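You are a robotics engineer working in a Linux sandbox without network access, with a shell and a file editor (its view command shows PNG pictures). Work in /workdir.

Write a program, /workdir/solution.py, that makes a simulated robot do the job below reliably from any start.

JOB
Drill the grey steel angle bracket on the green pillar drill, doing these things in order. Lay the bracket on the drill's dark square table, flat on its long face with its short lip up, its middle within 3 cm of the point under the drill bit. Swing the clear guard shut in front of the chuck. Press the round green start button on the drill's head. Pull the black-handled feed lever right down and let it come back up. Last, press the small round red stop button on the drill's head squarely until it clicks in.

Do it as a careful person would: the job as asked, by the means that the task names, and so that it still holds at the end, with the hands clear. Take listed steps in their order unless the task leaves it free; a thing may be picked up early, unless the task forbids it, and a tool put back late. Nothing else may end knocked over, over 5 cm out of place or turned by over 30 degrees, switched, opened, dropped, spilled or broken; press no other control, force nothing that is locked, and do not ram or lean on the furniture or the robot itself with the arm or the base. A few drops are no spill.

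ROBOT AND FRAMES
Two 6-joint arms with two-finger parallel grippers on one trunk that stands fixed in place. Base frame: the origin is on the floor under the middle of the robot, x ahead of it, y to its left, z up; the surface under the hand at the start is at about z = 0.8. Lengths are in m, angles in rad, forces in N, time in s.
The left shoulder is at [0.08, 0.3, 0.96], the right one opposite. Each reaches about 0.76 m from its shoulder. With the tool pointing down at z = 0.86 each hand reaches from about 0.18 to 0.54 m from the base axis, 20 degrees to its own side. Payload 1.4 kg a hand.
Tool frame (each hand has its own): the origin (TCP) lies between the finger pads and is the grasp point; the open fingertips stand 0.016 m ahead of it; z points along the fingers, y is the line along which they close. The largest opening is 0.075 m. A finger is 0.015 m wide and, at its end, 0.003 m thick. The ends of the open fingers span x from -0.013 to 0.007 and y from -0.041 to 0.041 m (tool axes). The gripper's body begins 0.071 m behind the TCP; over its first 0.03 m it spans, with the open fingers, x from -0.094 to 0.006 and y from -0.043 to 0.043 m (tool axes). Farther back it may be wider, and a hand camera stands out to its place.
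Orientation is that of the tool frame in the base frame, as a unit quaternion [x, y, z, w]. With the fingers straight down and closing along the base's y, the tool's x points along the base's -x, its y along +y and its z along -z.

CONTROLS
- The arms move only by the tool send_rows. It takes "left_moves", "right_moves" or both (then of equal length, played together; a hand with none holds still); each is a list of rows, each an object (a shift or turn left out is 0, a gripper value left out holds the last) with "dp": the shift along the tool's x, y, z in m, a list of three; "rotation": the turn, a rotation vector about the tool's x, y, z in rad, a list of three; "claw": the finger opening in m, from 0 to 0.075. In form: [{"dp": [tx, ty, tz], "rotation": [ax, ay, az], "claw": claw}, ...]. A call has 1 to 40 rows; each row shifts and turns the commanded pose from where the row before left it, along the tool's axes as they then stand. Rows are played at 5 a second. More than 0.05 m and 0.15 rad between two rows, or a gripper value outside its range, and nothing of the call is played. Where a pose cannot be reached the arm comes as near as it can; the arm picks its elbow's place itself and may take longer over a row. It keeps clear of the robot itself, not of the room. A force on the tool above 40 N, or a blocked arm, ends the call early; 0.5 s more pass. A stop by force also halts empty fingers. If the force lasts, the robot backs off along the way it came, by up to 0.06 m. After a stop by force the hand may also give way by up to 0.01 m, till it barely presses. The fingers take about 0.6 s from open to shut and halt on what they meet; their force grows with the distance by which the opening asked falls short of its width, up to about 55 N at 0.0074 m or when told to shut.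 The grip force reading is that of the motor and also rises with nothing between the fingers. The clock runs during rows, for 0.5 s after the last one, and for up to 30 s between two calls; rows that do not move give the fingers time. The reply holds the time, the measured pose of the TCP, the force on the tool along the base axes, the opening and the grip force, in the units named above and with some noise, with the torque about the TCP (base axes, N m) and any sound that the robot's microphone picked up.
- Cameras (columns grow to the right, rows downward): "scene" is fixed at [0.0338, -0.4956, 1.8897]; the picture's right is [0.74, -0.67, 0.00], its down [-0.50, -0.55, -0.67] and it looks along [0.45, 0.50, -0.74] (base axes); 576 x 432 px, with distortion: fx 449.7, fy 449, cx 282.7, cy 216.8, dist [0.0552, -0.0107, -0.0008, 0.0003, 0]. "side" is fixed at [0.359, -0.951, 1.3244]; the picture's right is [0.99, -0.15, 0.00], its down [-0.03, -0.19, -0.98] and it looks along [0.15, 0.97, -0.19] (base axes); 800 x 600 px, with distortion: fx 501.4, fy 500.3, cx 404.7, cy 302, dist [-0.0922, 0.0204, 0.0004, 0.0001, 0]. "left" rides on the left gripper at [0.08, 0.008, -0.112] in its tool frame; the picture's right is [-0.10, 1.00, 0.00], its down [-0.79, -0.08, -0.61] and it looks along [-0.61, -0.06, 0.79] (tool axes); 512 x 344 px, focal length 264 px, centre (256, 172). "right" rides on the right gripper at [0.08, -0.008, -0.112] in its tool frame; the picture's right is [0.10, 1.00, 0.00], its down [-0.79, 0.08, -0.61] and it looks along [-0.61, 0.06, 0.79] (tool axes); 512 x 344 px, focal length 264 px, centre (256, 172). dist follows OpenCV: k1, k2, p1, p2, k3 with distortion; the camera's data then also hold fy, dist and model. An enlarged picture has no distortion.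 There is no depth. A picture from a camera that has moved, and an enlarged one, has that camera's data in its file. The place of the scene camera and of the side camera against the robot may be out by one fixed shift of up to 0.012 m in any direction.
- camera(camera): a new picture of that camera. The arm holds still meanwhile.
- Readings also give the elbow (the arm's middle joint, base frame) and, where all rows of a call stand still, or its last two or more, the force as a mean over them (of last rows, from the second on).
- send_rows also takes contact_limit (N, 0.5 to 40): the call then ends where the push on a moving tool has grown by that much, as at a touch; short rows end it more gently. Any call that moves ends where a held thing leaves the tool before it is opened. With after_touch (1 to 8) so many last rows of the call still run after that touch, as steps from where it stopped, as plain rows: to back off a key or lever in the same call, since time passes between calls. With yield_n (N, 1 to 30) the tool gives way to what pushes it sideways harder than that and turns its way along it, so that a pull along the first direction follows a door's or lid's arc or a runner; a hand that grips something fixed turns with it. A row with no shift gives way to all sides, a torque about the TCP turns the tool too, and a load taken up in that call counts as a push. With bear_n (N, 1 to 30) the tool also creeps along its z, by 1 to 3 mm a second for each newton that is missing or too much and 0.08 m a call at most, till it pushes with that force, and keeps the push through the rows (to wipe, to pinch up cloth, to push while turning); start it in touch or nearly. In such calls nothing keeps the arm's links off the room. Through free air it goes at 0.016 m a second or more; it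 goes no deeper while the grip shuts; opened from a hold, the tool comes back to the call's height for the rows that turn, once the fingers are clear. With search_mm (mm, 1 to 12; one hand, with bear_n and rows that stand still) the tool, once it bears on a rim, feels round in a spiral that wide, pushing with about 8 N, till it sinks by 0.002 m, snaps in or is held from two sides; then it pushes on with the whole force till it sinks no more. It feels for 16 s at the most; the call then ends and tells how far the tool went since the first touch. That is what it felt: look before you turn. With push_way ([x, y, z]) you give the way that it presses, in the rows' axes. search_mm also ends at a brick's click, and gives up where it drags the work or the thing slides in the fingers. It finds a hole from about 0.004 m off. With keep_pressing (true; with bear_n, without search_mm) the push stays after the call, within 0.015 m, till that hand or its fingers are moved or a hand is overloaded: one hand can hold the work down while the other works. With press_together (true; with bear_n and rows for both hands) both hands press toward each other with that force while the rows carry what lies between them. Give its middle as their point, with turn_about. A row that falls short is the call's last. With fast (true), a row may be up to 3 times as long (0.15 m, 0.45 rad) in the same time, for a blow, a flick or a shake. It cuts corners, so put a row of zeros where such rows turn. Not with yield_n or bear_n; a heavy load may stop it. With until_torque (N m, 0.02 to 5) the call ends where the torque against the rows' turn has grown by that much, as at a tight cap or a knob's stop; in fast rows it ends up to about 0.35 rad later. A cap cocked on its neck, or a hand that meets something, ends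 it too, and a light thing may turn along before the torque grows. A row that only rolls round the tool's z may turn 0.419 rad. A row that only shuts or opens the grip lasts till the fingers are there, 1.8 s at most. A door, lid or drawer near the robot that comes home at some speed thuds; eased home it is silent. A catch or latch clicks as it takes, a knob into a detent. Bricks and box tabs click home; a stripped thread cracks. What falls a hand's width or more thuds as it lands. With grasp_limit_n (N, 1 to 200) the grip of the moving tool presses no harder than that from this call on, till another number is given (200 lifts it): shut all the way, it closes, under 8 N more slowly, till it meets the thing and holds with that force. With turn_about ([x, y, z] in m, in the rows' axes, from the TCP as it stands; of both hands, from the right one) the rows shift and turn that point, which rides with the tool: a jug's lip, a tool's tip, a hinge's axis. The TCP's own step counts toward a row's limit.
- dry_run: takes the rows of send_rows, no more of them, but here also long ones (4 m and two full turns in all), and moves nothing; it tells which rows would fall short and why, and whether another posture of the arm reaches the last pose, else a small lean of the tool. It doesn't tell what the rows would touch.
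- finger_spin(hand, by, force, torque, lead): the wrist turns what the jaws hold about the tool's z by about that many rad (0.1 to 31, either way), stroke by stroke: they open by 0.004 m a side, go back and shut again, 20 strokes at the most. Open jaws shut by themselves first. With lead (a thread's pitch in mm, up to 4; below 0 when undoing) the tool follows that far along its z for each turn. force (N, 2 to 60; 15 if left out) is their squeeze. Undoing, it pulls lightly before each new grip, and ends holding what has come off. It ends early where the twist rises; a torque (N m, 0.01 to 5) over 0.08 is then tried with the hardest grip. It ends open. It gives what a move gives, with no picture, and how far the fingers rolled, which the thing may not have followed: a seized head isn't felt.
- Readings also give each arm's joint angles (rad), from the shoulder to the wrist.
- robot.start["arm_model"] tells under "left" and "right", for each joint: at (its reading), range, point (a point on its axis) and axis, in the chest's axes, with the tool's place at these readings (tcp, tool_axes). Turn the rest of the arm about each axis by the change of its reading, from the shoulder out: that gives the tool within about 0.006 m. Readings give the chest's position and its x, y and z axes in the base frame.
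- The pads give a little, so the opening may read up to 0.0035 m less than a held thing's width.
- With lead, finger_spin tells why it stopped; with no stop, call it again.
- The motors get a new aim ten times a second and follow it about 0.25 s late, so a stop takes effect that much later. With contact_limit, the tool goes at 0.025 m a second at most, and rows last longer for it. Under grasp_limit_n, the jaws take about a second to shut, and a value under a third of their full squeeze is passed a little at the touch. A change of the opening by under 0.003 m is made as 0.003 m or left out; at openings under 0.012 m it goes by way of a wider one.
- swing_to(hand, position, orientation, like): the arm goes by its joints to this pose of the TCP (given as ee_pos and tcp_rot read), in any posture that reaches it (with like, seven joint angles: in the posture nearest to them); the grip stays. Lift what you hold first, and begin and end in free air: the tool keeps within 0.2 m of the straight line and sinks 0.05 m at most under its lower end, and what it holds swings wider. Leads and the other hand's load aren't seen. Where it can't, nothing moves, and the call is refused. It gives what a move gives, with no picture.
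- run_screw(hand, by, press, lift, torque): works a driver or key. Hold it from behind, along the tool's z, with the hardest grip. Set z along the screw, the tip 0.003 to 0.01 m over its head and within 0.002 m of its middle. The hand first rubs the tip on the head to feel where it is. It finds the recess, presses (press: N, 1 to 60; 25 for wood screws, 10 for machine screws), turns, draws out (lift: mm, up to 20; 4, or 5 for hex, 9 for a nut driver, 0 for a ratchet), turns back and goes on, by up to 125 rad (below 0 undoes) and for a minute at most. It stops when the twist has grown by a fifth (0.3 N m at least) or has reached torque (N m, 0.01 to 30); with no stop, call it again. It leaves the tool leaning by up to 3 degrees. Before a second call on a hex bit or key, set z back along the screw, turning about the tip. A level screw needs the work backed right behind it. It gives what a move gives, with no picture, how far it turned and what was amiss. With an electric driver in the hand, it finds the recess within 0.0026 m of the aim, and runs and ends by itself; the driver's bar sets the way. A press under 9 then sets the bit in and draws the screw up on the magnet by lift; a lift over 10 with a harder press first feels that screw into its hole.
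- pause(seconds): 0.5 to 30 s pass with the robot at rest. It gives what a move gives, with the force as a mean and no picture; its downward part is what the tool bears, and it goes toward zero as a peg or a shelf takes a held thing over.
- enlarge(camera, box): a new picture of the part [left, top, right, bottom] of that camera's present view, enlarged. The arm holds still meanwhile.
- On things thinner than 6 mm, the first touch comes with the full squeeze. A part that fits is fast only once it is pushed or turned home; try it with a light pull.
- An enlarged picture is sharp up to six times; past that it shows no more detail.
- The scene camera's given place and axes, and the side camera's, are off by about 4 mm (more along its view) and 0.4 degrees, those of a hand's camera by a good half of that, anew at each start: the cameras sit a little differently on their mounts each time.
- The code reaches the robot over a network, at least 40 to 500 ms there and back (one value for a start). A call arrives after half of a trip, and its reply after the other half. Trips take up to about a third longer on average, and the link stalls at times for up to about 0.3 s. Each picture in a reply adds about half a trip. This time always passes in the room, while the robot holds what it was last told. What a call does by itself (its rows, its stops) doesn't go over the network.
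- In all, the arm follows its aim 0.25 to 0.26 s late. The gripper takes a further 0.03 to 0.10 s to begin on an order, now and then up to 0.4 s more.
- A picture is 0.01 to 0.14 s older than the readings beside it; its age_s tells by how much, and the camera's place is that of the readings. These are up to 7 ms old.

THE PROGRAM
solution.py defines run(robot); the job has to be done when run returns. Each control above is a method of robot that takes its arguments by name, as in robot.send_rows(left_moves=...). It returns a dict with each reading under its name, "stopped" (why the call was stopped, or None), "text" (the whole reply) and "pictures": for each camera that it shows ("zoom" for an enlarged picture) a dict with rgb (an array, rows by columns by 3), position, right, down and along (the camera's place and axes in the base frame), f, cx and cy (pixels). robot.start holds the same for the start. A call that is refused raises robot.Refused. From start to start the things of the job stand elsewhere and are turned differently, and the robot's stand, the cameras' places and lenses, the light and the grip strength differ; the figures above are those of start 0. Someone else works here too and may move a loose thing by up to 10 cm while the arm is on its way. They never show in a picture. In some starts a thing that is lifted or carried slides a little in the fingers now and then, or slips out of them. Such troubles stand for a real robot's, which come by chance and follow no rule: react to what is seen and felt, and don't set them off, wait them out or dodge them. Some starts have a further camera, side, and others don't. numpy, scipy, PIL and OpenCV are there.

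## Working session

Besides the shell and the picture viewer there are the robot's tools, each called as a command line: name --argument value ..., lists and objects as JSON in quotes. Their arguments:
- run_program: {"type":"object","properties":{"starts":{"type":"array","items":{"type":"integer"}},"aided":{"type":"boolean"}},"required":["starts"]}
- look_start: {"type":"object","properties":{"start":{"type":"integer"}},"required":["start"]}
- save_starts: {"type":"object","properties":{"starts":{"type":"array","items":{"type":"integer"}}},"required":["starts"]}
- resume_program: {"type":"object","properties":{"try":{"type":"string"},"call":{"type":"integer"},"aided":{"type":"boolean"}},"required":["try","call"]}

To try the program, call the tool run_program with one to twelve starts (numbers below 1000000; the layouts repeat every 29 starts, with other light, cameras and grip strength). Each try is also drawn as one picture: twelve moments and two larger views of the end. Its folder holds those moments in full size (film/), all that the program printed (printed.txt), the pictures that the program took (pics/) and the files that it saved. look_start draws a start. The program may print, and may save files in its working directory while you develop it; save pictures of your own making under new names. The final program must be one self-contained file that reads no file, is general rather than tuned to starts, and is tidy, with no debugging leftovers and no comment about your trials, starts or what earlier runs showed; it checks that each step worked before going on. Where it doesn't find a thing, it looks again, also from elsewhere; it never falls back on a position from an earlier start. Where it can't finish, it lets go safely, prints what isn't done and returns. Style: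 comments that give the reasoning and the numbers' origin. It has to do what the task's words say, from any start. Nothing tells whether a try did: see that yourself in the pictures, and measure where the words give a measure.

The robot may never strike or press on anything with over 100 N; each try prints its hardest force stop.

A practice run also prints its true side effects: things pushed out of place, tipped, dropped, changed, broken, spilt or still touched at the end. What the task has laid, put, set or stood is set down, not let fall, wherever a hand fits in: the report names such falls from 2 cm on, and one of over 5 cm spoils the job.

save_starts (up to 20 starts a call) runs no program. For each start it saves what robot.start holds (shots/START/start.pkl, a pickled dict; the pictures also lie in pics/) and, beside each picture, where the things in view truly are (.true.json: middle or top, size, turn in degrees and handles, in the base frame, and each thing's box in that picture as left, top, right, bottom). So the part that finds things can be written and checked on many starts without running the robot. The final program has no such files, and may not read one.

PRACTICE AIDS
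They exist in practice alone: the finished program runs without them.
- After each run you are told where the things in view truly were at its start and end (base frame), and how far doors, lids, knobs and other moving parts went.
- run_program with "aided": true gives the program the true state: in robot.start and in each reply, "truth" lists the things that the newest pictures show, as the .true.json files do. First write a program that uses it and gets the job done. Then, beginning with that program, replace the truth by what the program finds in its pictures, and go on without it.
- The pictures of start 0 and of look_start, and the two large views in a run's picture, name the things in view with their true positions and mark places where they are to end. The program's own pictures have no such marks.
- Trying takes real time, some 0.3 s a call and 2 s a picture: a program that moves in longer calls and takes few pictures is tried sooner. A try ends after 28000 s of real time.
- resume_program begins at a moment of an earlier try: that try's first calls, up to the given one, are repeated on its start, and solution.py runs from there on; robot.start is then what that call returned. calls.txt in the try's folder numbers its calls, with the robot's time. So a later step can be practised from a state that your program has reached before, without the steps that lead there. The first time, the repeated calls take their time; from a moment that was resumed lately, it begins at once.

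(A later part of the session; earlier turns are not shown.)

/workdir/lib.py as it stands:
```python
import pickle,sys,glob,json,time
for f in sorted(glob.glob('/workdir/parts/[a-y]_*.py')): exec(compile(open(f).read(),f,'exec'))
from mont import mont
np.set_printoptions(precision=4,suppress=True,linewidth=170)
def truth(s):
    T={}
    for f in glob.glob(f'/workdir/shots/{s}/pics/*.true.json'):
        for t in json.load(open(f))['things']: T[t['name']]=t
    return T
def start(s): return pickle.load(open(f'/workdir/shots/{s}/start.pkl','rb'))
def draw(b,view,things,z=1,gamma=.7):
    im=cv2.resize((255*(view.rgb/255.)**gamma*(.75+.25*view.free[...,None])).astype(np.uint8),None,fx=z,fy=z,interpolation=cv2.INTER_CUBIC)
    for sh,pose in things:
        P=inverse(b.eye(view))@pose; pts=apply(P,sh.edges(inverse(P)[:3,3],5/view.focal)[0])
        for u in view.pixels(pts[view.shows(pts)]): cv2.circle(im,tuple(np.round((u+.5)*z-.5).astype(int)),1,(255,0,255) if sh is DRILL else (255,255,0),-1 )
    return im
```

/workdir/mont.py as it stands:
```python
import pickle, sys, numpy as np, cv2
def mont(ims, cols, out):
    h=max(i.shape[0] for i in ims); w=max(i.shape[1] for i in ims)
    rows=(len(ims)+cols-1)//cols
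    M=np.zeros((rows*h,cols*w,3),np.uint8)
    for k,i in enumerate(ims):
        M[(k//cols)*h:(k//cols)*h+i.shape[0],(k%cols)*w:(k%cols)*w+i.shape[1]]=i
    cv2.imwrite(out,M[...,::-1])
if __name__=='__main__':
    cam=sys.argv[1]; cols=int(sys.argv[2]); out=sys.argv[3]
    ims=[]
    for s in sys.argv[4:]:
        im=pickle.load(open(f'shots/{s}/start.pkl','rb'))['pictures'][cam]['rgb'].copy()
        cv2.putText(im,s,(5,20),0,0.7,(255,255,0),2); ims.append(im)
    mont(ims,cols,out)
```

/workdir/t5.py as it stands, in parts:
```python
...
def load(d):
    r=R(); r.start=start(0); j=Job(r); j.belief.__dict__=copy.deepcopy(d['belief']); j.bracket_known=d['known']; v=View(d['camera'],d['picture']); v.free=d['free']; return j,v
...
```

```bash
cd /workdir; cat harness.py; cat build.sh; cat parts/e_*.py
```

```text
"development only: logs every call, and every fit against the truth"
import sys; sys.path.insert(0,'/workdir')
import lib, pickle, numpy as np, time, traceback
from lib import *
class Proxy:
    def __init__(s,robot,replay=None):
        s.r=robot; s.start=replay[0][2] if replay else robot.start; s.Refused=getattr(robot,'Refused',KeyError); s.log=[('start',{},s.start)]; s.T={}; s.take(s.start); s.replay=replay; s.t=0; s.cmd={h:read_pose(s.start,h) for h in HANDS}
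    def take(s,o):
        for t in o.get('truth',[]) or []: s.T[t['name']]=t
        s.t=o.get('time',getattr(s,'t',0))
    def __getattr__(s,n):
        def f(**k):
            if s.replay and len(s.log)<len(s.replay):
                assert s.replay[len(s.log)][0]==n,(len(s.log),n); o=s.replay[len(s.log)][2]
            else: o=getattr(s.r,n)(**k)
            rep=s.replay and len(s.log)<len(s.replay)
            if rep: k=s.replay[len(s.log)][1]
            for h in HANDS:
                for r in k.get(h+'_moves',[]): s.cmd[h]=s.cmd[h]@frame(r.get('dp',(0,0,0)),turn(r.get('rotation',(0,0,0))))
                if o.get('stopped') and (h+'_moves' in k): s.cmd[h]=read_pose(o,h)
                if rep and h+'_moves' in k: S['job'].arms[h].command=s.cmd[h]
            s.log.append((n,k,o)); s.take(o)
            ex=[l for l in o['text'].split('\n') if l.startswith(('heard','stopped')) or 'out of reach' in l or 'itself' in l]
            if ex: out('   !',len(s.log)-1,[e[:110] for e in ex])
            return o
        return f
LOG=[]; DATA=[]
def out(*a): LOG.append(' '.join(str(x) for x in a))
def P(T): return '(%.3f %.3f %.3f y%.0f)'%(*T[:3,3],yaw_of(T))
S={}
def shot_now(*a): S['shot'](*a)
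def instrument(px,pics):
    def wrap(cls,name,after=None,before=None):
        f=getattr(cls,name)
        def g(self,*a,**k):
            if cls is Job: S['job']=self
            if before: before(self,*a,**k)
            r=f(self,*a,**k)
            if after: after(self,r,*a,**k)
            return r
        setattr(cls,name,g)
    def tb():
        B=px.T.get('engine bracket'); D=px.T.get('drill table')
        return '' if not B or not D else 'true (%.3f %.3f %.3f y%.0f t%s)'%(*(np.array(B['centre'])-D['top']-[0,0,.015]),B['yaw']-90,B['tilt'])
    def now(n): return px.T.get(n,{}).get('now')
    def head(n,fmt=lambda *a,**k:''): return lambda s,*a,**k: out('#%d t%.0f %s'%(len(px.log)-1,px.t,n),fmt(*a,**k))
    ft=Belief.fit
    def fit(b,view,shape,where,loose=False):
        T0=b.tool(view.camera) if view.camera in HANDS else None
        q=ft(b,view,shape,where,loose); S['q']=q; S['d']=twist_of(inverse(T0)@b.tool(view.camera)) if T0 is not None else np.zeros(6)
        if shape is BRACKET: S.setdefault('bq',[]).append(round(float(q),2))
        return q
    Belief.fit=fit
    def shot(j,v,tag):
        if v is None: return
        im=draw(j.belief,v,[(DRILL,np.eye(4))]+([(BRACKET,j.belief.bracket())] if j.bracket_known else [])); im=cv2.resize(im,(512,344))
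        if v.camera in HANDS: im=np.ascontiguousarray(im[::-1,::-1])
        cv2.putText(im,'%d %s %s'%(len(px.log)-1,v.camera,tag),(5,18),0,.6,(255,255,0),2); pics[len(px.log)-1]=im
    S['shot']=shot
    def ag(j,r,v): out('   gauge #%d'%(len(px.log)-1),v.camera,'q%.2f'%S['q'],np.degrees(S['d'][:3]).round(1),(S['d'][3:]*1000).round()); shot(j,v,'q%.2f'%S['q'])
    wrap(Job,'gauge',ag)
    def asb(j,r,v): out('   spot',r,sorted(S.pop('bq',[]))[::-1][:3],P(j.belief.bracket()),tb()); shot(j,v,str(r))
    def dump(j,v):
        if v is not None:
            B=px.T.get('engine bracket'); D=px.T.get('drill table')
            DATA.append(dict(call=len(px.log)-1,belief=copy.deepcopy(j.belief).__dict__,known=j.bracket_known,camera=v.camera,picture=list(px.log[-1][2]['pictures'].values())[0],free=v.free.copy(),
                true=B and D and (np.array(B['centre'])-D['top']-[0,0,.015],B['yaw']-90,B['tilt'])))
    wrap(Job,'spot_bracket',asb,before=dump)
    wrap(Job,'check_grip',lambda j,r,a: out('   grip',S.pop('bq',''),P(j.belief.bracket()),np.degrees(twist_of(j.belief.bracket())[:3]).round(1),'moved',np.degrees(j.belief.state[4:7]).round(1),(j.belief.state[7:10]*1000).round(),tb()))
    wrap(Job,'carry',before=head('carry',lambda w,t:'%s %s'%(w,P(t))))
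    wrap(Job,'push',before=head('push',lambda sl,h,ps:'%s at %s %dcm to %s p%.0f r%.0f'%(h,apply(inverse(sl[0])@ps[0],TIP)[:2].round(3),len(sl)-1,P(sl[-1]),np.degrees(np.arccos(-ps[0][2,2])),np.degrees(np.arctan2(ps[0][2,1],-ps[0][2,0])))))
    wrap(Job,'see_guard',lambda j,r,h: out('   guard',r,j.guard,'true',now('chuck guard')))
    wrap(Job,'see_lever',lambda j,r,h: out('   lever up',r,now('drill feed lever')))
    wrap(Job,'see_panel',lambda j,r,h: out('   panel',h,r[2]))
    def acp(j,r,h): out('   place',S.pop('bq',''),P(j.belief.bracket()),tb())
    wrap(Job,'check_place',acp); wrap(Job,'find_drill')
    for n in ('find_bracket','set_down','shut_guard','switch','pull_lever','recover','finish'): wrap(Job,n,before=head(n))
    def ac(a,r,goal,**k): a.miss(goal)>.003 and out('   creep',a.hand[0],'#%d'%(len(px.log)-1),((a.pose-goal)[:3,3]*1000).round(1),np.degrees(twist_of(inverse(goal)@a.pose)[:3]).round(1),'trim',np.degrees(a.trim).round(1))
    wrap(Arm,'creep',ac)
    def am(a,r,pose,step=0,**k):
        if 'force' in k and k['force'][2]<0: (LOG[-1].startswith('    lag') or out('    lag')); LOG[-1]+=' %d,%d,%d'%tuple(((a.pose-pose)[:3,3]*1000).round())
        elif 'force' in k: out('      push',a.hand[0],np.round(k['force'],1),((a.pose-pose)[:3,3]*1000).round(1),np.degrees(twist_of(inverse(pose)@a.pose)[:3]).round(1),'F',px.log[-1][2][a.hand+'_force'])
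    wrap(Arm,'move',am)
    def at(a,r,pose,force,sq): (LOG[-1].startswith('    lev') or out('    lev')); LOG[-1]+=' %.0f/%.0f:%.0f'%(LEVER_REST-np.degrees(np.arctan2(a.pose[2,3]-.3,.02-a.pose[0,3])),now('drill feed lever') or 0,length(force))
    wrap(Arm,'tug',at)
def run(robot,replay=None):
    px=Proxy(robot,replay); pics={}; instrument(px,pics); t0=time.process_time()
    lib.print=lambda *a: (out('PRINT',*a),print(*a))
    try: lib.run(px)
    except Exception: tb=[l for l in traceback.format_exc().split('\n') if l.startswith('  File') and 'harness' not in l]; tb=[l.split('/')[-1] for l in tb]+[traceback.format_exc().split('\n')[-2][:200]]; out(*tb); print(tb[-3:])
    out('calls',len(px.log),'t',px.t,'cpu %.0f'%(time.process_time()-t0)); print(LOG[-1])
    if robot is None: return pics
    pickle.dump(DATA,open('spots.pkl','wb'))
    open('dev.txt','w').write('\n'.join(LOG)+'\n'); pickle.dump(px.log,open('calls.pkl','wb')); pickle.dump({k:cv2.imencode('.jpg',v)[1] for k,v in pics.items()},open('shots.pkl','wb'))

def resume(runname,n):
    return lambda robot: run(robot,pickle.load(open(f'/workdir/runs/{runname}/calls.pkl','rb'))[:n+1])
#!/bin/sh
cd /workdir
if [ "$1" = dev ]; then printf "import sys; sys.path.insert(0,'/workdir')\nfrom harness import run\n" > solution.py
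else cat parts/0_doc.txt parts/[a-g]_*.py > solution.py; python3 -c "import solution" && wc -l solution.py; fi

# ---------------------------------------------------------------- where things are

class Belief:
    """One Kalman filter for the drill, the bracket and the errors of cameras and arms.

    The readings are off by degrees, so the drill itself is the measuring gauge: each picture
    that shows it tells where the camera, and with it the hand, truly is.
    All poses that this class gives are in the drill's frame.
    """

    DRILL, BRACKET = np.s_[0:4], np.s_[4:10]
    MOUNT = {"scene": np.s_[10:16], "side": np.s_[16:22], "right": np.s_[22:28], "left": np.s_[28:34]}
    OFFSETS = {"right": np.s_[34:40], "left": np.s_[40:46]}
    SHIFT = {"right": np.s_[46:49], "left": np.s_[49:52]}

    def __init__(self, start):
        self.state, self.doubt = np.zeros(52), np.zeros((52, 52))
        self.joints, self.mounts = {}, {}
        self.anchor, self.holder = np.eye(4), None
        # The search for the drill begins ahead of the robot, on a bench at the given z = 0.8.
        self.state[self.DRILL] = .65, 0, .8 - BENCH_Z, 0
        # The spreads are those that the robot's description gives for its cameras and joints. As the fingertips
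        # are off by degrees but only by millimetres, a shift of the arm has to make up for its wrist's error.
        for camera in ("scene", "side"):
            self.forget(self.MOUNT[camera], [.006] * 3 + [.006, .006, .008])
        for hand in HANDS:
            self.forget(self.MOUNT[hand], [.004] * 3 + [.0018, .0018, .003])
            self.forget(self.OFFSETS[hand], [.009] * 3 + [.04] * 3)
            self.forget(self.SHIFT[hand], [.011, .005, .003])
            self.joints[hand] = joints_for(hand, read_pose(start, hand))
            self.mounts[hand] = inverse(read_pose(start, hand)) @ camera_pose(start["pictures"][hand])

    def forget(self, part, spreads):
        self.doubt[part, :] = self.doubt[:, part] = 0
        self.loosen(part, spreads)

    def loosen(self, part, spreads):
        self.doubt[part, part] += np.diag(np.square(spreads))

    def note(self, hand, pose):
        """Take in a pose reading. The errors wander by about 0.3 degrees and 2 mm per rad of motion."""
        joints = joints_for(hand, pose)
        travel = np.sqrt(length(joints - self.joints[hand]))
        self.loosen(self.OFFSETS[hand], travel * np.array([.002] * 3 + [.005] * 3))
        self.loosen(self.SHIFT[hand], [travel * .001] * 3)
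        self.joints[hand] = joints

    def drill(self):
        """The drill's frame in the robot's."""
        return frame(self.state[:3], turn(Z * self.state[3]))

    def base(self, hand):
        return inverse(self.drill()) @ frame(self.state[self.SHIFT[hand]])

    def links(self, hand, joints):
        return self.base(hand) @ np.array(links(hand, joints + self.state[self.OFFSETS[hand]]))

    def tool(self, hand):
        return self.links(hand, self.joints[hand])[-1]

    def joints_for(self, hand, pose):
        """What the joints read when the tool truly has this pose."""
        return joints_for(hand, inverse(self.base(hand)) @ pose) - self.state[self.OFFSETS[hand]]

    def eye(self, view):
        if view.camera in HANDS:
            given = self.tool(view.camera) @ self.mounts[view.camera]
        else:
            given = inverse(self.drill()) @ view.pose
        return given @ nudge(self.state[self.MOUNT[view.camera]])

    def bracket(self):
        carrier = self.tool(self.holder) if self.holder else np.eye(4)
        return carrier @ self.anchor @ nudge(self.state[self.BRACKET])

    def put_drill(self, pose):
        moved = self.drill() @ pose
        self.state[self.DRILL] = *moved[:3, 3], np.radians(yaw_of(moved))
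        self.forget(self.DRILL, [.02, .02, .006, .06])

    def put_bracket(self, pose, spread):
        """The bracket lies flat about there; it may be turned by 0.1 rad for each cm of spread."""
        self.holder, self.anchor = None, pose
        self.state[self.BRACKET] = 0
        self.forget(self.BRACKET, [.004, .004, 10 * spread, spread, spread, .0015])

    def take_bracket(self, hand):
        self.anchor = inverse(self.tool(hand)) @ self.bracket()
        self.holder = hand
        self.state[self.BRACKET] = 0
        self.forget(self.BRACKET, [.04] * 3 + [.004] * 3)

    def scan(self, view, shape, places, half, step):
        """Slide the shape over a level grid round each place; give the best poses, best first."""
        to_camera = inverse(self.eye(view))
        ticks = np.arange(-half, half + 1e-6, step)
        grid = np.array(list(itertools.product(ticks, ticks, [0])))
        found = []
        for place in places:
            pose = to_camera @ place
            points, directions = shape.edges(inverse(pose)[:3, 3], 8 / view.focal)
            points, directions = apply(pose, points), directions @ pose[:3, :3].T
            reach = int(np.clip(.6 * step * view.focal / length(pose[:3, 3]), 1, 4))
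            scores = view.scores(points, directions, points + (grid @ to_camera[:3, :3].T)[:, None], reach)
            found.append((scores.max(), shifted(place, grid[scores.argmax()])))
        return [pose for _, pose in sorted(found, key=lambda item: -item[0])]

    def fit(self, view, shape, where, loose=False):
        """Update by the edges of a shape that stands at where(self); give the share of them found."""
        def seen():
            return inverse(self.eye(view)) @ where(self)

        def edges(pose):
            eye = inverse(pose)[:3, 3]
            points, directions = shape.edges(eye, 5 / view.focal)
            keep = view.shows(apply(pose, points))
            if shape is BRACKET:
                keep &= ~DRILL.hides(apply(where(self), points) + .001 * Z, apply(where(self), eye))
            return points[keep], directions[keep] @ pose[:3, :3].T

        first, before = seen(), self.state
        slopes = []
        for step in np.eye(len(before)) * 1e-5:
            self.state = before + step
            slopes.append(twist_of(seen() @ inverse(first)) / 1e-5)
        self.state, slopes = before, np.transpose(slopes)
        spread = slopes @ self.doubt @ slopes.T
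        points, directions = edges(first)
        if len(points) < 25:
            return 0
        twist = likeliest_twist(view, apply(first, points), directions, spread)
        if loose:
            # Where a loose thing was expected is only a start for the search; it says nothing about the arm.
            self.loosen(self.BRACKET, [0, 0, .3, .05, .05, 0])
            spread = slopes @ self.doubt @ slopes.T
        for reach in (5, 4, 3, 2, 2):
            pose = nudge(twist) @ first
            points, directions = edges(pose)
            if len(points) < 25:
                return 0
            targets, normals, clearness = view.match(apply(pose, points), directions, reach)
            for _ in range(4):
                misses, rates = view.misses(apply(nudge(twist) @ first, points), targets, normals)
                # Neighbours on an edge err together, so each point counts as if good to 2 pixels only.
                weights = clearness / (1 + (3 * misses / reach) ** 2) / 4
                left = np.linalg.inv(rates.T @ (weights[:, None] * rates) + np.linalg.inv(spread))
                twist = twist + left @ (rates.T @ (weights * misses) - np.linalg.solve(spread, twist))
        gain = self.doubt @ slopes.T @ np.linalg.inv(spread)
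        for _ in range(3):
            self.state = self.state + gain @ twist_of(nudge(twist) @ first @ inverse(seen()))
        self.doubt = self.doubt - gain @ (spread - left) @ gain.T
        found = (np.abs(misses) < 1.2) & (clearness > .2)
        if shape is BRACKET:
            # Between its own faces an edge may not show at all, so only the outline is a must.
            return found[found | shape.on_outline(points, directions @ pose[:3, :3], inverse(pose)[:3, 3])].mean()
        return found.mean()


def likeliest_twist(view, points, directions, spread):
    """Search the whole of a twist's spread in ever finer draws, since edges draw in only from near."""
    draws = np.random.default_rng(0)
    root = np.linalg.cholesky((spread + spread.T) / 2)
    few = slice(None, None, 1 + len(points) // 200)
    points, directions = points[few], directions[few]
    best = np.zeros((1, 6))
    for width, count, reach in ((1.3, 6000, 2), (.45, 2500, 1), (.15, 1500, 1)):
        tries = np.vstack([best, draws.choice(best, count) + width * draws.standard_normal((count, 6))])
        twists = tries @ root.T
        moved = points @ Rotation.from_rotvec(-twists[:, :3]).as_matrix() + twists[:, None, 3:]
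        merit = view.scores(points, directions, moved, reach) - .003 * (tries ** 2).sum(1)
        best = tries[np.argsort(-merit)[:25]]
    return root @ best[0]
```

```bash
cd /workdir; cat parts/d_*.py; cat vp.py; ls runs/046_start2923/film
```

```text
# ---------------------------------------------------------------- the arms' build

# From robot.start["arm_model"]: six joints, each as its offset from the one before and its axis.
SHOULDER = {"left": np.array([.06, .3, .96]), "right": np.array([.06, -.3, .96])}
CHAIN = [((0, 0, 0), Z), ((.02, 0, 0), Y), ((0, 0, .264), Y), ((-.06, 0, .245), Y), ((0, 0, .074), -X), ((0, 0, 0), Z)]
WRIST_TO_TOOL = frame((.044, 0, .1663))
UPPER_ARM, FOREARM, ELBOW_STRAIGHT = .264, .2523, .2402
# The elbow is kept 0.25 rad short of straight, where the arm no longer follows a pose well.
LOWEST = np.array([-2, -1.2, ELBOW_STRAIGHT + .25, -1.53, -1.53, -2.05])
HIGHEST = np.array([2, 1.9, 2.9, 1.53, 1.53, 2.05])
# N m per rad, from the sag under known loads.
STIFFNESS = np.array([80, 80, 80, 10, 10, 10.])


def links(hand, joints):
    """The frames of the six joints and of the tool."""
    poses = [frame(SHOULDER[hand])]
    for (offset, axis), angle in zip(CHAIN, joints):
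        poses.append(poses[-1] @ frame(offset, turn(axis * angle)))
    return poses[1:] + [poses[-1] @ WRIST_TO_TOOL]


def forward(hand, joints):
    return links(hand, joints)[-1]


def joints_for(hand, pose):
    """The joints that give a pose; out of reach, the elbow comes out straight."""
    wrist = (pose @ inverse(WRIST_TO_TOOL))[:3, 3] - SHOULDER[hand]
    heading = np.arctan2(wrist[1], wrist[0])
    axes = turn(-Z * heading) @ pose[:3, :3]
    tilt = (np.arctan2(axes[0, 2], axes[2, 2]) + np.pi / 2) % (2 * np.pi) - np.pi / 2
    out = np.hypot(*wrist[:2]) - .02 - .074 * np.sin(tilt)
    up = wrist[2] - .074 * np.cos(tilt)
    bend = np.arccos(np.clip((out ** 2 + up ** 2 - UPPER_ARM ** 2 - FOREARM ** 2) / (2 * UPPER_ARM * FOREARM), -1, 1))
    shoulder = np.arctan2(out, up) - np.arctan2(FOREARM * np.sin(bend), UPPER_ARM + FOREARM * np.cos(bend))
    elbow = bend + ELBOW_STRAIGHT
    return np.array([heading, shoulder, elbow, tilt - shoulder - elbow,
                     np.arcsin(np.clip(axes[1, 2], -1, 1)), np.arctan2(axes[1, 0], axes[1, 1])])


def jacobian(hand, joints):
    """Rows: the tool's shift and turn (base axes). Columns: the joints."""
    *poses, tool = links(hand, joints)
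    axes = np.array([pose[:3, :3] @ axis for pose, (_, axis) in zip(poses, CHAIN)])
    return np.hstack([np.cross(axes, tool[:3, 3] - np.array(poses)[:, :3, 3]), axes]).T


def room(joints):
    """Radians left to the nearest joint limit."""
    return min((joints - LOWEST).min(), (HIGHEST - joints).min())


def within_reach(joints):
    """Where the elbow would be too straight, shoulder and wrist go along with it, which keeps the height."""
    return np.clip(joints + max(LOWEST[2] - joints[2], 0) * np.array([0, -.49, 1, -.51, 0, 0]), LOWEST, HIGHEST)


def read_pose(reply, hand):
    return frame(reply[hand + "_ee_pos"], Rotation.from_quat(reply[hand + "_tcp_rot"]).as_matrix())

import sys,cv2,numpy as np,glob
from mont import mont
run=sys.argv[1].replace('_','_start'); ims=[]
for n in sys.argv[3:]:
    f=glob.glob(f'runs/{run}/pics/{int(n):03d}_*.png')[0]; im=cv2.imread(f)[...,::-1]
    if 'left' in f or 'right' in f: im=im[::-1,::-1]
    im=np.ascontiguousarray((255*(im/255.)**.7).astype(np.uint8)); im=cv2.resize(im,(512,344)); cv2.putText(im,f.split('/')[-1],(5,18),0,.6,(255,255,0),2); ims.append(im)
mont(ims,int(sys.argv[2]),'v/a.png')
00_0s.png
01_12s.png
02_31s.png
03_43s.png
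04_57s.png
05_69s.png
06_80s.png
07_93s.png
08_105s.png
09_116s.png
10_131s.png
11_142s.png
```

```bash
cd /workdir; ./build.sh dev; python3 vp.py 046_2923 3 33 52 54 57; cat lib.py; cat rs.py vs.py
```

```text
import pickle,sys,glob,json,time
for f in sorted(glob.glob('/workdir/parts/[a-y]_*.py')): exec(compile(open(f).read(),f,'exec'))
from mont import mont
np.set_printoptions(precision=4,suppress=True,linewidth=170)
def truth(s):
    T={}
    for f in glob.glob(f'/workdir/shots/{s}/pics/*.true.json'):
        for t in json.load(open(f))['things']: T[t['name']]=t
    return T
def start(s): return pickle.load(open(f'/workdir/shots/{s}/start.pkl','rb'))
def draw(b,view,things,z=1,gamma=.7):
    im=cv2.resize((255*(view.rgb/255.)**gamma*(.75+.25*view.free[...,None])).astype(np.uint8),None,fx=z,fy=z,interpolation=cv2.INTER_CUBIC)
    for sh,pose in things:
        P=inverse(b.eye(view))@pose; pts=apply(P,sh.edges(inverse(P)[:3,3],5/view.focal)[0])
        for u in view.pixels(pts[view.shows(pts)]): cv2.circle(im,tuple(np.round((u+.5)*z-.5).astype(int)),1,(255,0,255) if sh is DRILL else (255,255,0),-1 )
    return im
import sys,glob,re
# compact digest of a batch of runs
for d in sorted(glob.glob('runs/%s_start*'%sys.argv[1])):
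    L=open(d+'/dev.txt').read().split('\n'); print('==',d[5:])
    for l in L:
        l=re.sub(r'(?<![\d])0\.',".",l); l=re.sub(' +',' ',l)
        m=re.search(r'gauge #\d+ \w+ q([\d.]+)',l)
        if m and (float(m.group(1))>.62 or 'all' not in sys.argv): continue
        if re.search(r'heard: click|panel|lever up True|switch|finish|pull_lever|set_down|find_bracket|shut_guard|guard True (90|0) |push . \[2\. \. \.\]|PRINT The br',l): continue
        if l.startswith(' lev '): w=l.split(); l=' lev '+' '.join(w[10:-10:2]+w[-13:-9:2]+w[-1:])
        if l: print(l[:170])
import sys,pickle,cv2,glob
from mont import mont
sc=float(sys.argv[2]); ims=[]
for a in sys.argv[3:]:
    r,ks=a.split(':'); S=pickle.load(open('runs/%s_start%s/shots.pkl'%tuple(r.split('_')),'rb'))
    ims+=[cv2.resize(cv2.imdecode(S[k],1),None,fx=sc,fy=sc,interpolation=cv2.INTER_AREA) for k in ([int(k) for k in ks.split(',')] if ks else list(S))]
mont(ims,int(sys.argv[1]),'v/a.png')
```

run_program --starts '[2923,2924]' --aided true

```text
start 2923: the program ran to its end; ended at 330 s after 183 calls; force stops 0; side effects: none; picture: runs/047_start2923/film.png
truly, at the start (base frame, m): engine bracket middle [0.591, -0.226, 0.815], turned 90.0 degrees; drill table top [0.7, 0.0, 0.92], turned -90.0 degrees; chuck guard middle [0.683, 0.117, 1.076], turned to 90.0 degrees (shut 0.0, open 100.0); pillar drill start button middle [0.626, 0.028, 1.25], slid to -0.0 (shut 0.0, open 0.004); drill feed lever middle [0.641, -0.089, 1.305], turned to -0.0 degrees (shut 0.0, open 100.0); pillar drill stop button middle [0.626, -0.028, 1.25], slid to -0.0 (shut 0.0, open 0.004); hand tools drawer middle [0.653, -0.2, 0.659], slid to 0.0 (shut 0.0, open 0.359); pressed parts bin middle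 [0.72, 0.57, 0.84], turned -90.0 degrees
truly, at the end (base frame, m): engine bracket middle [0.695, -0.003, 0.935], turned 90.0 degrees; drill table top [0.7, 0.0, 0.92], turned -90.0 degrees; chuck guard middle [0.664, 0.014, 1.076], turned to -0.0 degrees (shut 0.0, open 100.0); pillar drill start button middle [0.626, 0.028, 1.25], slid to -0.0 (shut 0.0, open 0.004); drill feed lever middle [0.641, -0.089, 1.305], turned to -0.0 degrees (shut 0.0, open 100.0); pillar drill stop button middle [0.626, -0.028, 1.25], slid to -0.0 (shut 0.0, open 0.004); wire wheel start button middle [0.631, -0.61, 0.86], slid to -0.0 (shut 0.0, open 0.004)
truly, parts that move: chuck guard turns from 0 (shut) to 100 (open) degrees: 90 at the start, -0 to 90 on the way, -0 at the end; pillar drill start button slides from 0 (shut) to 4 (open) mm: -0 at the start, -0 to 4 on the way, -0 at the end; drill feed lever turns from 0 (shut) to 100 (open) degrees: -0 at the start, -0 to 80.1 on the way, -0 at the end; pillar drill stop button slides from 0 (shut) to 4 (open) mm: -0 at the start, -0 to 3.1 on the way, -0 at the end; hand tools drawer slides from 0 (shut) to 359 (open) mm: 0 at the start, 0 to 0 on the way, 0 at the end; drill chuck turns from 0 (shut) to 360 (open) degrees: 0 at the start, 0 to 365159 on the way, 365159 at the end; drill quill slides from 0 (shut) to 80 (open) mm: -0 at the start, -0 to 64.1 on the way, -0 at the end; wire wheel start button slides from 0 (shut) to 4 (open) mm: -0 at the start, -0 to -0 on the way, -0 at the end
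The bracket is drilled and the drill is stopped.
calls 184 t 329.8 cpu 19

start 2924: the program ran to its end; ended at 280 s after 170 calls; force stops 0; side effects: none; picture: runs/047_start2924/film.png
truly, at the start (base frame, m): engine bracket middle [0.509, -0.165, 0.815], turned 90.0 degrees; drill table top [0.65, 0.0, 0.92], turned -90.0 degrees; chuck guard middle [0.633, 0.117, 1.076], turned to 90.0 degrees (shut 0.0, open 100.0); pillar drill start button middle [0.576, 0.028, 1.25], slid to -0.0 (shut 0.0, open 0.004); drill feed lever middle [0.591, -0.089, 1.305], turned to -0.0 degrees (shut 0.0, open 100.0); pillar drill stop button middle [0.576, -0.028, 1.25], slid to -0.0 (shut 0.0, open 0.004); hand tools drawer middle [0.603, -0.2, 0.659], slid to 0.0 (shut 0.0, open 0.359); pressed parts bin middle [0.67, 0.57, 0.84], turned -90.0 degrees; drill chuck middle [0.65, 0.0, 1.069], turned to 0.0 degrees (shut 0.0, open 360.0)
truly, at the end (base frame, m): engine bracket middle [0.647, 0.0, 0.935], turned 90.0 degrees; drill table top [0.65, 0.0, 0.92], turned -90.0 degrees; chuck guard middle [0.614, 0.014, 1.076], turned to 0.0 degrees (shut 0.0, open 100.0); pillar drill start button middle [0.576, 0.028, 1.25], slid to -0.0 (shut 0.0, open 0.004); drill feed lever middle [0.591, -0.089, 1.305], turned to -0.0 degrees (shut 0.0, open 100.0); pillar drill stop button middle [0.576, -0.028, 1.25], slid to -0.0 (shut 0.0, open 0.004); wire wheel start button middle [0.581, -0.61, 0.86], slid to -0.0 (shut 0.0, open 0.004); wire wheel stop button middle [0.581, -0.665, 0.86], slid to -0.0 (shut 0.0, open 0.004)
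truly, parts that move: chuck guard turns from 0 (shut) to 100 (open) degrees: 90 at the start, 0 to 90 on the way, 0 at the end; pillar drill start button slides from 0 (shut) to 4 (open) mm: -0 at the start, -0 to 4 on the way, -0 at the end; drill feed lever turns from 0 (shut) to 100 (open) degrees: -0 at the start, -0 to 80.1 on the way, -0 at the end; pillar drill stop button slides from 0 (shut) to 4 (open) mm: -0 at the start, -0 to 3.4 on the way, -0 at the end; hand tools drawer slides from 0 (shut) to 359 (open) mm: 0 at the start, 0 to 0 on the way, 0 at the end; drill chuck turns from 0 (shut) to 360 (open) degrees: 0 at the start, 0 to 317537 on the way, 317537 at the end; drill quill slides from 0 (shut) to 80 (open) mm: -0 at the start, -0 to 64.1 on the way, -0 at the end; wire wheel start button slides from 0 (shut) to 4 (open) mm: -0 at the start, -0 to -0 on the way, -0 at the end
The bracket is drilled and the drill is stopped.
calls 171 t 279.8 cpu 18
```

```bash
cd /workdir; cut -c1-200 runs/047_start2923/dev.txt; grep -n "push\|heard\|switch" runs/047_start2924/dev.txt | cut -c1-200
```

```text
#6 t16 find_bracket 
#6 t16 finish 
   gauge #7 scene q0.94 [0. 0. 0.] [0. 0. 0.]
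   spot True [0.78, 0.78, 0.78] (-0.108 -0.226 -0.120 y1) true (-0.109 -0.226 -0.120 y0 t0)
   gauge #9 right q0.99 [ 1.1 -3.2  1.4] [ -8.   3. -10.]
   gauge #11 right q0.94 [-0.1 -0.4 -0. ] [ 3. -4. -2.]
   spot True [1.0, 0.82] (-0.112 -0.228 -0.119 y-0) true (-0.109 -0.226 -0.120 y0 t0)
#11 t28 carry ('right', 0, 50) (-0.068 -0.035 0.000 y20)
   place [0.99] (-0.112 -0.228 -0.119 y-0) true (-0.109 -0.226 -0.120 y0 t0)
   creep r #22 [ 3.5 -0.7  3.1] [ 0.  -0.8  0.1] trim [-0.1 -0.4  0.1  0.7  0.3 -0.1]
   gauge #25 right q0.97 [-0.2  0.3  0.1] [1. 2. 0.]
   grip [0.96] (-0.108 -0.048 0.074 y20) [ 0.6 -1.1 19.8] moved [ 0.   0.1 -0.1] [0. 1. 1.] true (-0.106 -0.047 0.073 y20 t1)
#31 t58 set_down 
   gauge #42 left q0.98 [0.4 1.6 3.7] [-5.  3.  9.]
   gauge #44 left q0.89 [-0.1  0.4  0.3] [1. 1. 0.]
   spot True [0.89, 0.7] (-0.071 -0.033 0.001 y20) true (-0.068 -0.033 0.000 y20 t0)
#44 t83 carry ('left', 0, 74) (-0.008 0.000 0.000 y0)
   place [0.95] (-0.071 -0.033 0.001 y20) true (-0.068 -0.033 0.000 y20 t0)
   creep l #55 [ 3.5 -2.9  0.8] [ 0.4 -0.6 -1. ] trim [ 0.1  0.1  0.2  0.5 -0.3  0.5]
   creep l #64 [-0.8  0.4 -3.7] [0.2 0.3 0.2] trim [ 0.2  1.3  0.2  2.2 -0.4  0.3]
#64 t113 set_down 
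   creep l #68 [ 1.7 -1.   3.1] [ 0.2 -0.9 -0.6] trim [ 0.2  1.7  1.2  2.7 -0.   0.5]
#72 t124 find_bracket 
   gauge #75 right q0.90 [ 0.3 -0.  -0.1] [-2.  0. -1.]
   spot True [0.98, 0.88] (-0.005 -0.003 0.000 y0) true (-0.005 -0.003 0.000 y0 t0)
#75 t137 shut_guard 
   gauge #79 left q0.89 [-0.1 -0.   0.3] [ 0.  1. -1.]
   guard True 90 true 90.0
   ! 93 ['heard: click']
   gauge #97 left q0.76 [ 0.1 -0.  -0. ] [0. 0. 1.]
   guard True 0 true -0.0
#97 t178 find_bracket 
   gauge #100 right q0.91 [ 0.   0.1 -0. ] [-1.  0. -1.]
   spot True [1.0, 0.93] (-0.005 -0.003 0.000 y0) true (-0.005 -0.003 0.000 y0 t0)
#100 t189 switch 
   gauge #103 right q0.85 [-0.1 -0.2  0.3] [ 1.  1. -3.]
   panel right False
   gauge #106 right q0.86 [-0.3  0.5  0.1] [ 3. -0. -1.]
   ! 110 ['heard: click']
      push r [3. 0. 0.] [ 0.7 -3.7 -2.1] [ 0.3 -0.8 -0. ] F [-7.6, -4.7, -2.7]
   gauge #115 right q0.91 [ 0.6 -0.1  0. ] [-0. -4.  0.]
   panel right True
#115 t215 pull_lever 
   gauge #118 right q0.83 [-0.3 -0.1  0.1] [-1.  1. -0.]
   lever up True -0.0
   gauge #120 right q0.72 [ 0.  -0.1  0.1] [-0.  0.  0.]
    lev 4/4:2 8/8:2 11/11:3 15/15:3 19/19:4 22/22:4 26/26:5 31/30:5 35/35:5 40/40:5 44/44:6 48/48:6
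   ! 141 ['stopped in row 5 (right hand): the arm was blocked (hand on something outside); the commanded pose is now the ']
    lev 59/59:8
   ! 143 ['stopped in row 6 (right hand): the arm was blocked (hand on something outside); the commanded pose is now the ']
   ! 144 ['stopped in row 10 (right hand): the arm was blocked (hand on something outside); the commanded pose is now the']
   ! 145 ['stopped in row 10 (right hand): the arm was blocked (hand on something outside); the commanded pose is now the']
   ! 146 ['stopped in row 10 (right hand): the arm was blocked (hand on something outside); the commanded pose is now the']
    lev 76/74:10
   ! 148 ['stopped in row 8 (right hand): the arm was blocked (hand on something outside); the commanded pose is now the ']
    lev 83/80:9 83/80:10 83/80:11 84/80:13 78/75:1 68/65:1 60/57:1 53/49:1 46/41:1 39/34:1 32/27:1 23/18:0 16/10:0
   gauge #167 right q0.84 [ 0.2  0.1 -0.1] [ 1. -2. -0.]
   lever up True -0.0
#167 t298 switch 
   gauge #170 right q0.89 [ 0.  -0.1 -0.1] [1. 0. 0.]
   panel right True
   gauge #173 right q0.81 [ 0.1  0.4 -0.1] [3. 1. 0.]
   ! 177 ['heard: click']
      push r [3. 0. 0.] [ 0.  -2.8 -0.7] [-0.1 -0.3  0.2] F [-6.2, -1.1, -1.3]
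   gauge #182 right q0.93 [ 0.5 -0.1 -0. ] [ 1. -2.  0.]
   panel right False
#182 t324 finish 
PRINT The bracket is drilled and the drill is stopped.
calls 184 t 329.8 cpu 19
8:#11 t28 push right at [0.034 0.008] 5cm to (-0.190 -0.166 -0.120 y0) p44 r0
29:   ! 80 ['heard: click']
35:#87 t157 switch 
39:   ! 97 ['heard: click']
40:      push r [3. 0. 0.] [ 0.3 -0.9 -0.8] [ 0.2  0.1 -0.2] F [-8.1, -4.4, -3.7]
50:#151 t250 switch 
55:   ! 164 ['heard: click']
56:      push r [3. 0. 0.] [-2.4 -3.3  3.3] [ 0.6 -0.6  0.1] F [-6.3, -2.9, -3.9]
```

View /workdir/v/a.png

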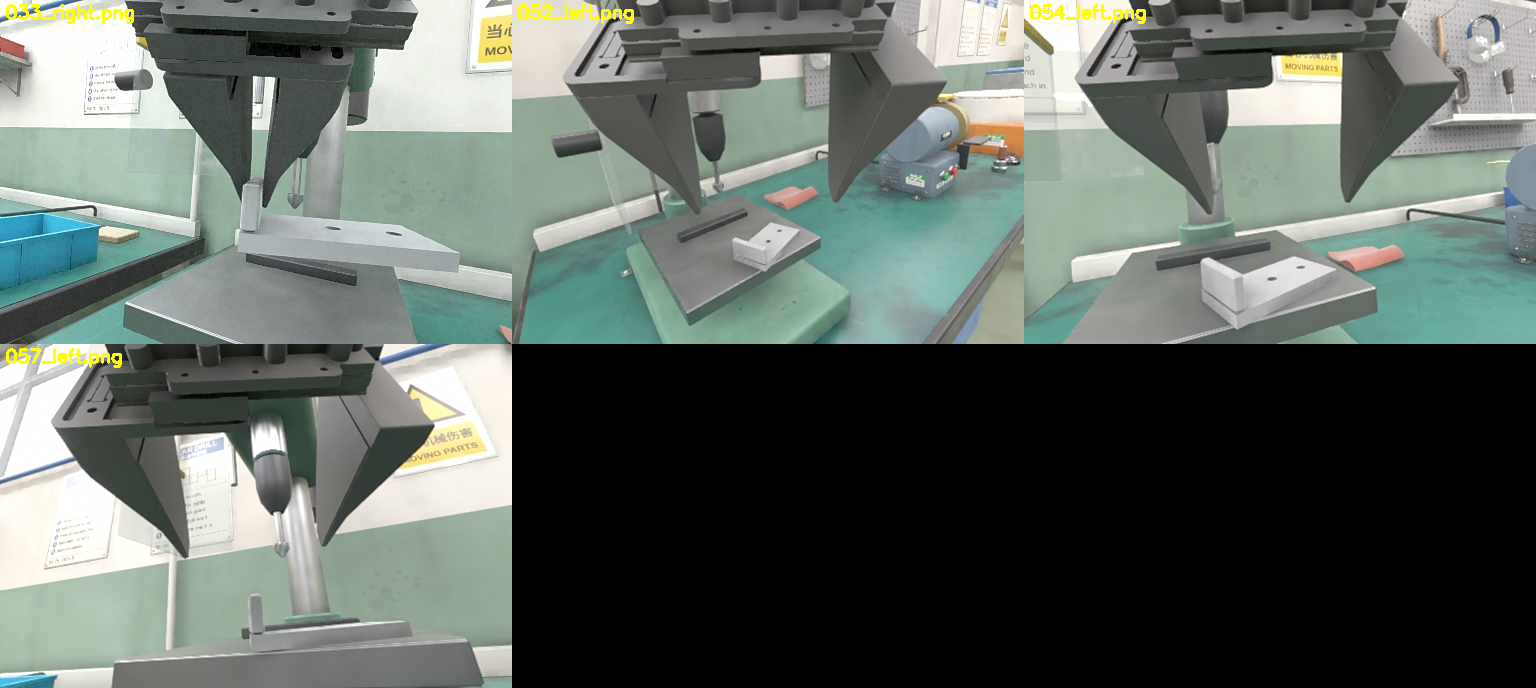

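```bash
cd /workdir; paste <(cut -c1-40 runs/046_start2923/calls.txt | sed -n 36,80p) <(cut -c1-40 runs/047_start2923/calls.txt | sed -n 36,80p); python3 - <<'E'
import pickle,numpy as np
L=pickle.load(open('runs/047_start2923/calls.pkl','rb'))
for i in range(44,73):
    n,k,o=L[i]; print(i,n,len(k.get('left_moves',[])),o.get('left_ee_pos'),o.get('left_joint angles'),o.get('left_gripper_width'),o.get('left_force'))
E
python3 - <<'E'
import sys; sys.path.insert(0,'/workdir')
from mont import mont
import cv2
ims=[cv2.imread('/workdir/runs/046_start2923/film/'+f)[...,::-1] for f in ('07_93s.png','08_105s.png','09_116s.png','10_131s.png')]
print(ims[0].shape)
h,w=ims[0].shape[:2]
mont([cv2.resize(i[int(.35*h):int(.8*h),int(.15*w):int(.6*w)],None,fx=2.5,fy=2.5,interpolation=cv2.INTER_CUBIC) for i in ims],2,'/workdir/v/a.png')
E
```

```text
36 66.5 s send_rows	36 64.0 s send_rows
37 68.6 s send_rows	37 65.5 s send_rows
38 74.8 s send_rows	38 67.2 s send_rows
39 79.8 s send_rows	39 69.3 s send_rows
40 80.0 s camera	40 75.3 s send_rows
41 82.8 s send_rows	41 80.2 s send_rows
42 83.0 s camera	42 80.4 s camera
43 87.1 s send_rows	43 83.2 s send_rows
44 87.3 s camera	44 83.3 s camera
45 89.0 s send_rows	45 87.6 s send_rows
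46 90.3 s send_rows	46 87.8 s camera
47 91.6 s send_rows	47 89.6 s send_rows
48 92.9 s send_rows	48 90.9 s send_rows
49 94.2 s send_rows	49 92.4 s send_rows
50 95.5 s send_rows	50 93.7 s send_rows
51 96.9 s send_rows	51 95.0 s send_rows
52 99.0 s send_rows	52 96.3 s send_rows
53 100.3 s send_rows	53 97.6 s send_rows
54 101.8 s send_rows	54 99.7 s send_rows
55 103.3 s send_rows	55 100.8 s send_rows
56 104.8 s send_rows	56 102.3 s send_rows
57 106.3 s send_rows	57 103.8 s send_rows
58 107.8 s send_rows	58 105.3 s send_rows
59 109.3 s send_rows	59 106.8 s send_rows
60 110.4 s send_rows	60 108.2 s send_rows
61 111.4 s send_rows	61 109.7 s send_rows
62 112.5 s send_rows	62 111.0 s send_rows
63 113.8 s send_rows	63 112.1 s send_rows
64 115.1 s send_rows	64 113.2 s send_rows
65 116.4 s send_rows	65 114.3 s send_rows
66 117.5 s send_rows	66 115.4 s send_rows
67 118.6 s send_rows	67 116.5 s send_rows
68 119.7 s send_rows	68 117.6 s send_rows
69 120.8 s send_rows	69 119.5 s send_rows
70 121.9 s send_rows	70 121.2 s send_rows
71 123.0 s send_rows	71 122.4 s send_rows
72 124.0 s send_rows	72 124.5 s send_rows
73 125.1 s send_rows	73 131.9 s send_rows
74 126.2 s send_rows	74 136.8 s send_rows
75 128.1 s send_rows	75 137.0 s camera
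76 131.0 s send_rows	76 142.7 s send_rows
77 132.3 s send_rows	77 144.2 s send_rows
78 134.4 s send_rows	78 149.2 s send_rows
79 141.8 s send_rows	79 149.4 s camera
	80 151.4 s send_rows
44 camera 0 None None None None
45 send_rows 12 [0.5639, -0.0175, 0.9862] [0.787, 0.752, 0.0, 1.225, 0.148, 2.63, 0.606] 0.0749 [-0.9, 1.7, 0.8]
46 camera 0 None None None None
47 send_rows 2 [0.5638, -0.0176, 0.9847] [0.787, 0.756, 0.0, 1.225, 0.15, 2.632, 0.611] 0.0358 [-2.4, 3.4, 0.3]
48 send_rows 3 [0.5713, -0.0128, 0.9812] [0.771, 0.77, 0.0, 1.216, 0.134, 2.625, 0.597] 0.0358 [-4.5, 5.3, -0.3]
49 send_rows 4 [0.5823, -0.01, 0.9692] [0.752, 0.805, 0.0, 1.211, 0.084, 2.606, 0.571] 0.0358 [-4.8, 3.5, -0.4]
50 send_rows 3 [0.5928, -0.0068, 0.9618] [0.735, 0.834, 0.0, 1.192, 0.059, 2.588, 0.553] 0.0358 [-5.3, 4.6, 0.1]
51 send_rows 3 [0.6048, -0.0019, 0.9564] [0.714, 0.869, 0.0, 1.154, 0.051, 2.576, 0.532] 0.0358 [-5.4, 4.4, -0.4]
52 send_rows 3 [0.613, 0.0009, 0.9466] [0.7, 0.901, 0.0, 1.138, 0.03, 2.562, 0.52] 0.0358 [-5.1, 4.2, -0.4]
53 send_rows 2 [0.614, 0.0003, 0.9456] [0.7, 0.906, 0.0, 1.134, 0.019, 2.562, 0.511] 0.0077 [-5.9, 4.4, -0.3]
54 send_rows 7 [0.6177, -0.0023, 0.9591] [0.698, 0.902, 0.0, 1.1, 0.035, 2.562, 0.517] 0.0077 [-6.9, 6.6, -3.0]
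55 send_rows 2 [0.617, -0.0019, 0.9603] [0.698, 0.901, 0.0, 1.1, 0.04, 2.562, 0.515] 0.0077 [6.0, -5.5, -2.7]
56 send_rows 4 [0.63, 0.0033, 0.9612] [0.668, 0.89, 0.0, 1.136, -0.054, 2.489, 0.449] 0.0077 [3.9, -5.0, -2.7]
57 send_rows 4 [0.6422, 0.0095, 0.9614] [0.635, 0.887, 0.0, 1.152, -0.105, 2.402, 0.379] 0.0077 [7.6, -6.2, -3.1]
58 send_rows 4 [0.6532, 0.0175, 0.96] [0.6, 0.881, 0.0, 1.173, -0.147, 2.316, 0.328] 0.0077 [9.2, -7.6, -2.8]
59 send_rows 4 [0.6648, 0.0253, 0.9603] [0.564, 0.881, 0.0, 1.175, -0.168, 2.225, 0.281] 0.0077 [2.2, -1.5, -2.5]
60 send_rows 4 [0.6765, 0.0311, 0.9664] [0.531, 0.881, 0.0, 1.162, -0.185, 2.142, 0.251] 0.0077 [-3.9, 1.6, -2.2]
61 send_rows 4 [0.6894, 0.0362, 0.9704] [0.497, 0.895, 0.0, 1.133, -0.192, 2.053, 0.215] 0.0077 [-7.1, 1.8, -2.3]
62 send_rows 3 [0.6906, 0.0357, 0.9628] [0.497, 0.913, 0.0, 1.122, -0.188, 2.053, 0.209] 0.0077 [-10.3, 5.4, -1.5]
63 send_rows 2 [0.6907, 0.0359, 0.9626] [0.497, 0.913, 0.0, 1.122, -0.188, 2.051, 0.209] 0.0077 [0.8, -0.8, 0.1]
64 send_rows 2 [0.6888, 0.0372, 0.9556] [0.496, 0.913, 0.0, 1.14, -0.194, 2.049, 0.209] 0.0077 [1.9, -1.2, -1.8]
65 send_rows 2 [0.6893, 0.0366, 0.9533] [0.497, 0.918, 0.0, 1.14, -0.201, 2.051, 0.213] 0.0077 [-4.6, 1.9, -0.4]
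66 send_rows 2 [0.6906, 0.0364, 0.952] [0.497, 0.923, 0.0, 1.141, -0.213, 2.051, 0.213] 0.0077 [0.0, -0.8, -0.1]
67 send_rows 2 [0.6911, 0.0358, 0.9517] [0.496, 0.925, 0.0, 1.152, -0.239, 2.051, 0.213] 0.0077 [1.2, -1.7, 0.4]
68 send_rows 2 [0.6912, 0.0358, 0.9515] [0.496, 0.925, 0.0, 1.155, -0.244, 2.051, 0.215] 0.0077 [-1.5, 0.0, -0.2]
69 send_rows 6 [0.6909, 0.0359, 0.9497] [0.497, 0.927, 0.0, 1.157, -0.248, 2.053, 0.211] 0.0077 [1.6, -1.0, 3.2]
70 send_rows 5 [0.6899, 0.0351, 0.9511] [0.499, 0.927, 0.0, 1.141, -0.216, 2.053, 0.216] 0.0077 [-6.1, 3.2, -0.2]
71 send_rows 2 [0.6899, 0.0354, 0.9508] [0.497, 0.927, 0.0, 1.141, -0.215, 2.051, 0.216] 0.0355 [-4.4, 3.0, 0.0]
72 send_rows 7 [0.6379, 0.0357, 0.971] [0.548, 0.714, 0.0, 1.419, -0.251, 2.098, 0.236] 0.0355 [5.5, -2.1, -0.6]
(400, 640, 3)
```

View /workdir/v/a.png

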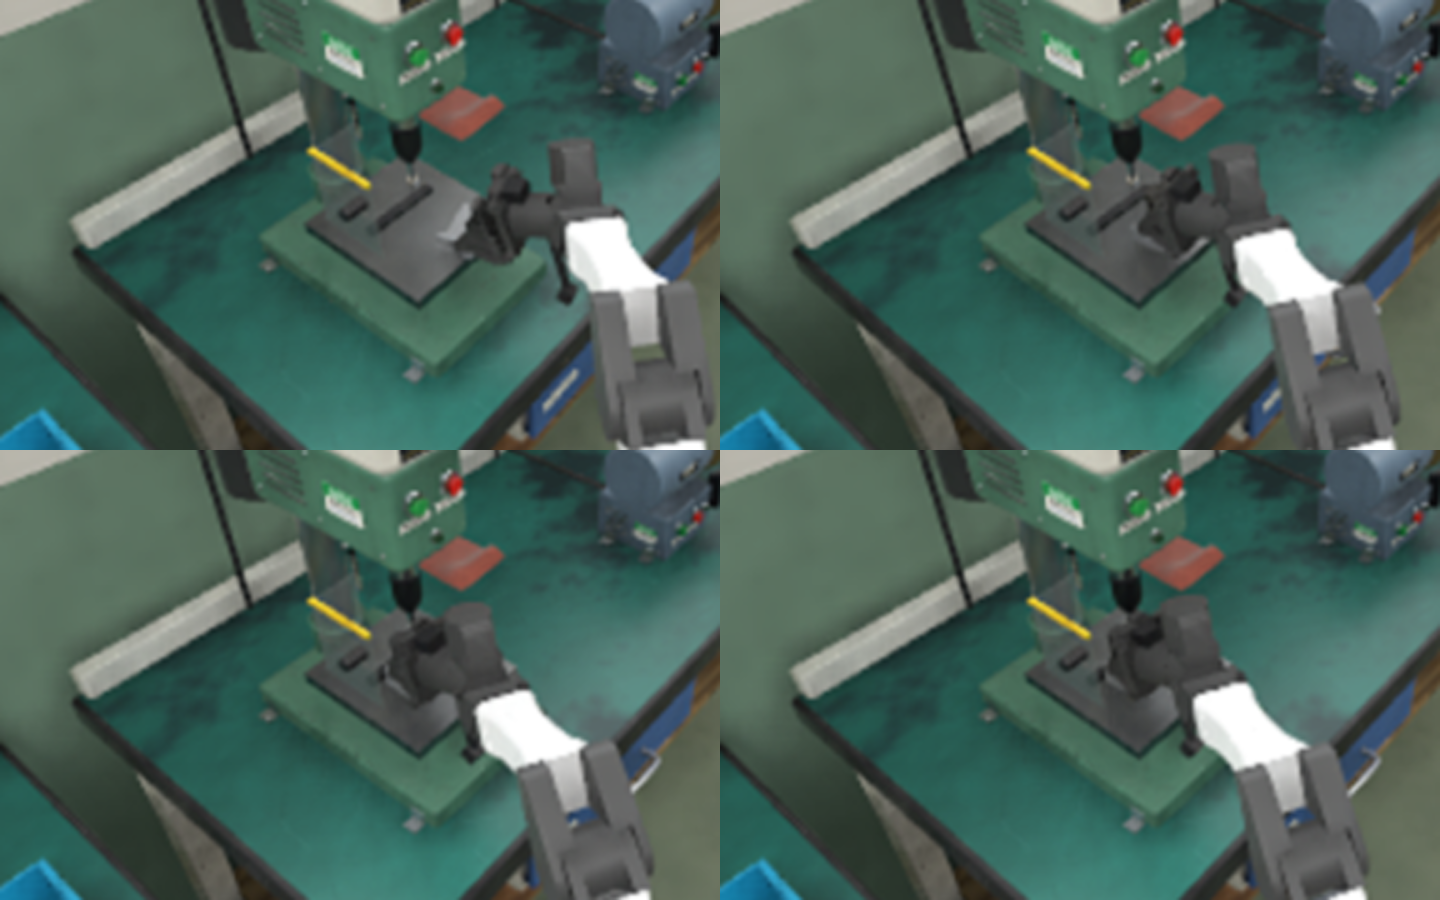

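```bash
cd /workdir; cat > solution.py <<'E'
def run(robot):
    s=robot.start
    print({k:v for k,v in s.items() if k.startswith('left')}, s['text'][:300])
    o=robot.camera(camera='left')
    print([t for t in o['truth'] if 'bracket' in t['name']])
E
```

```text
(no output)
```

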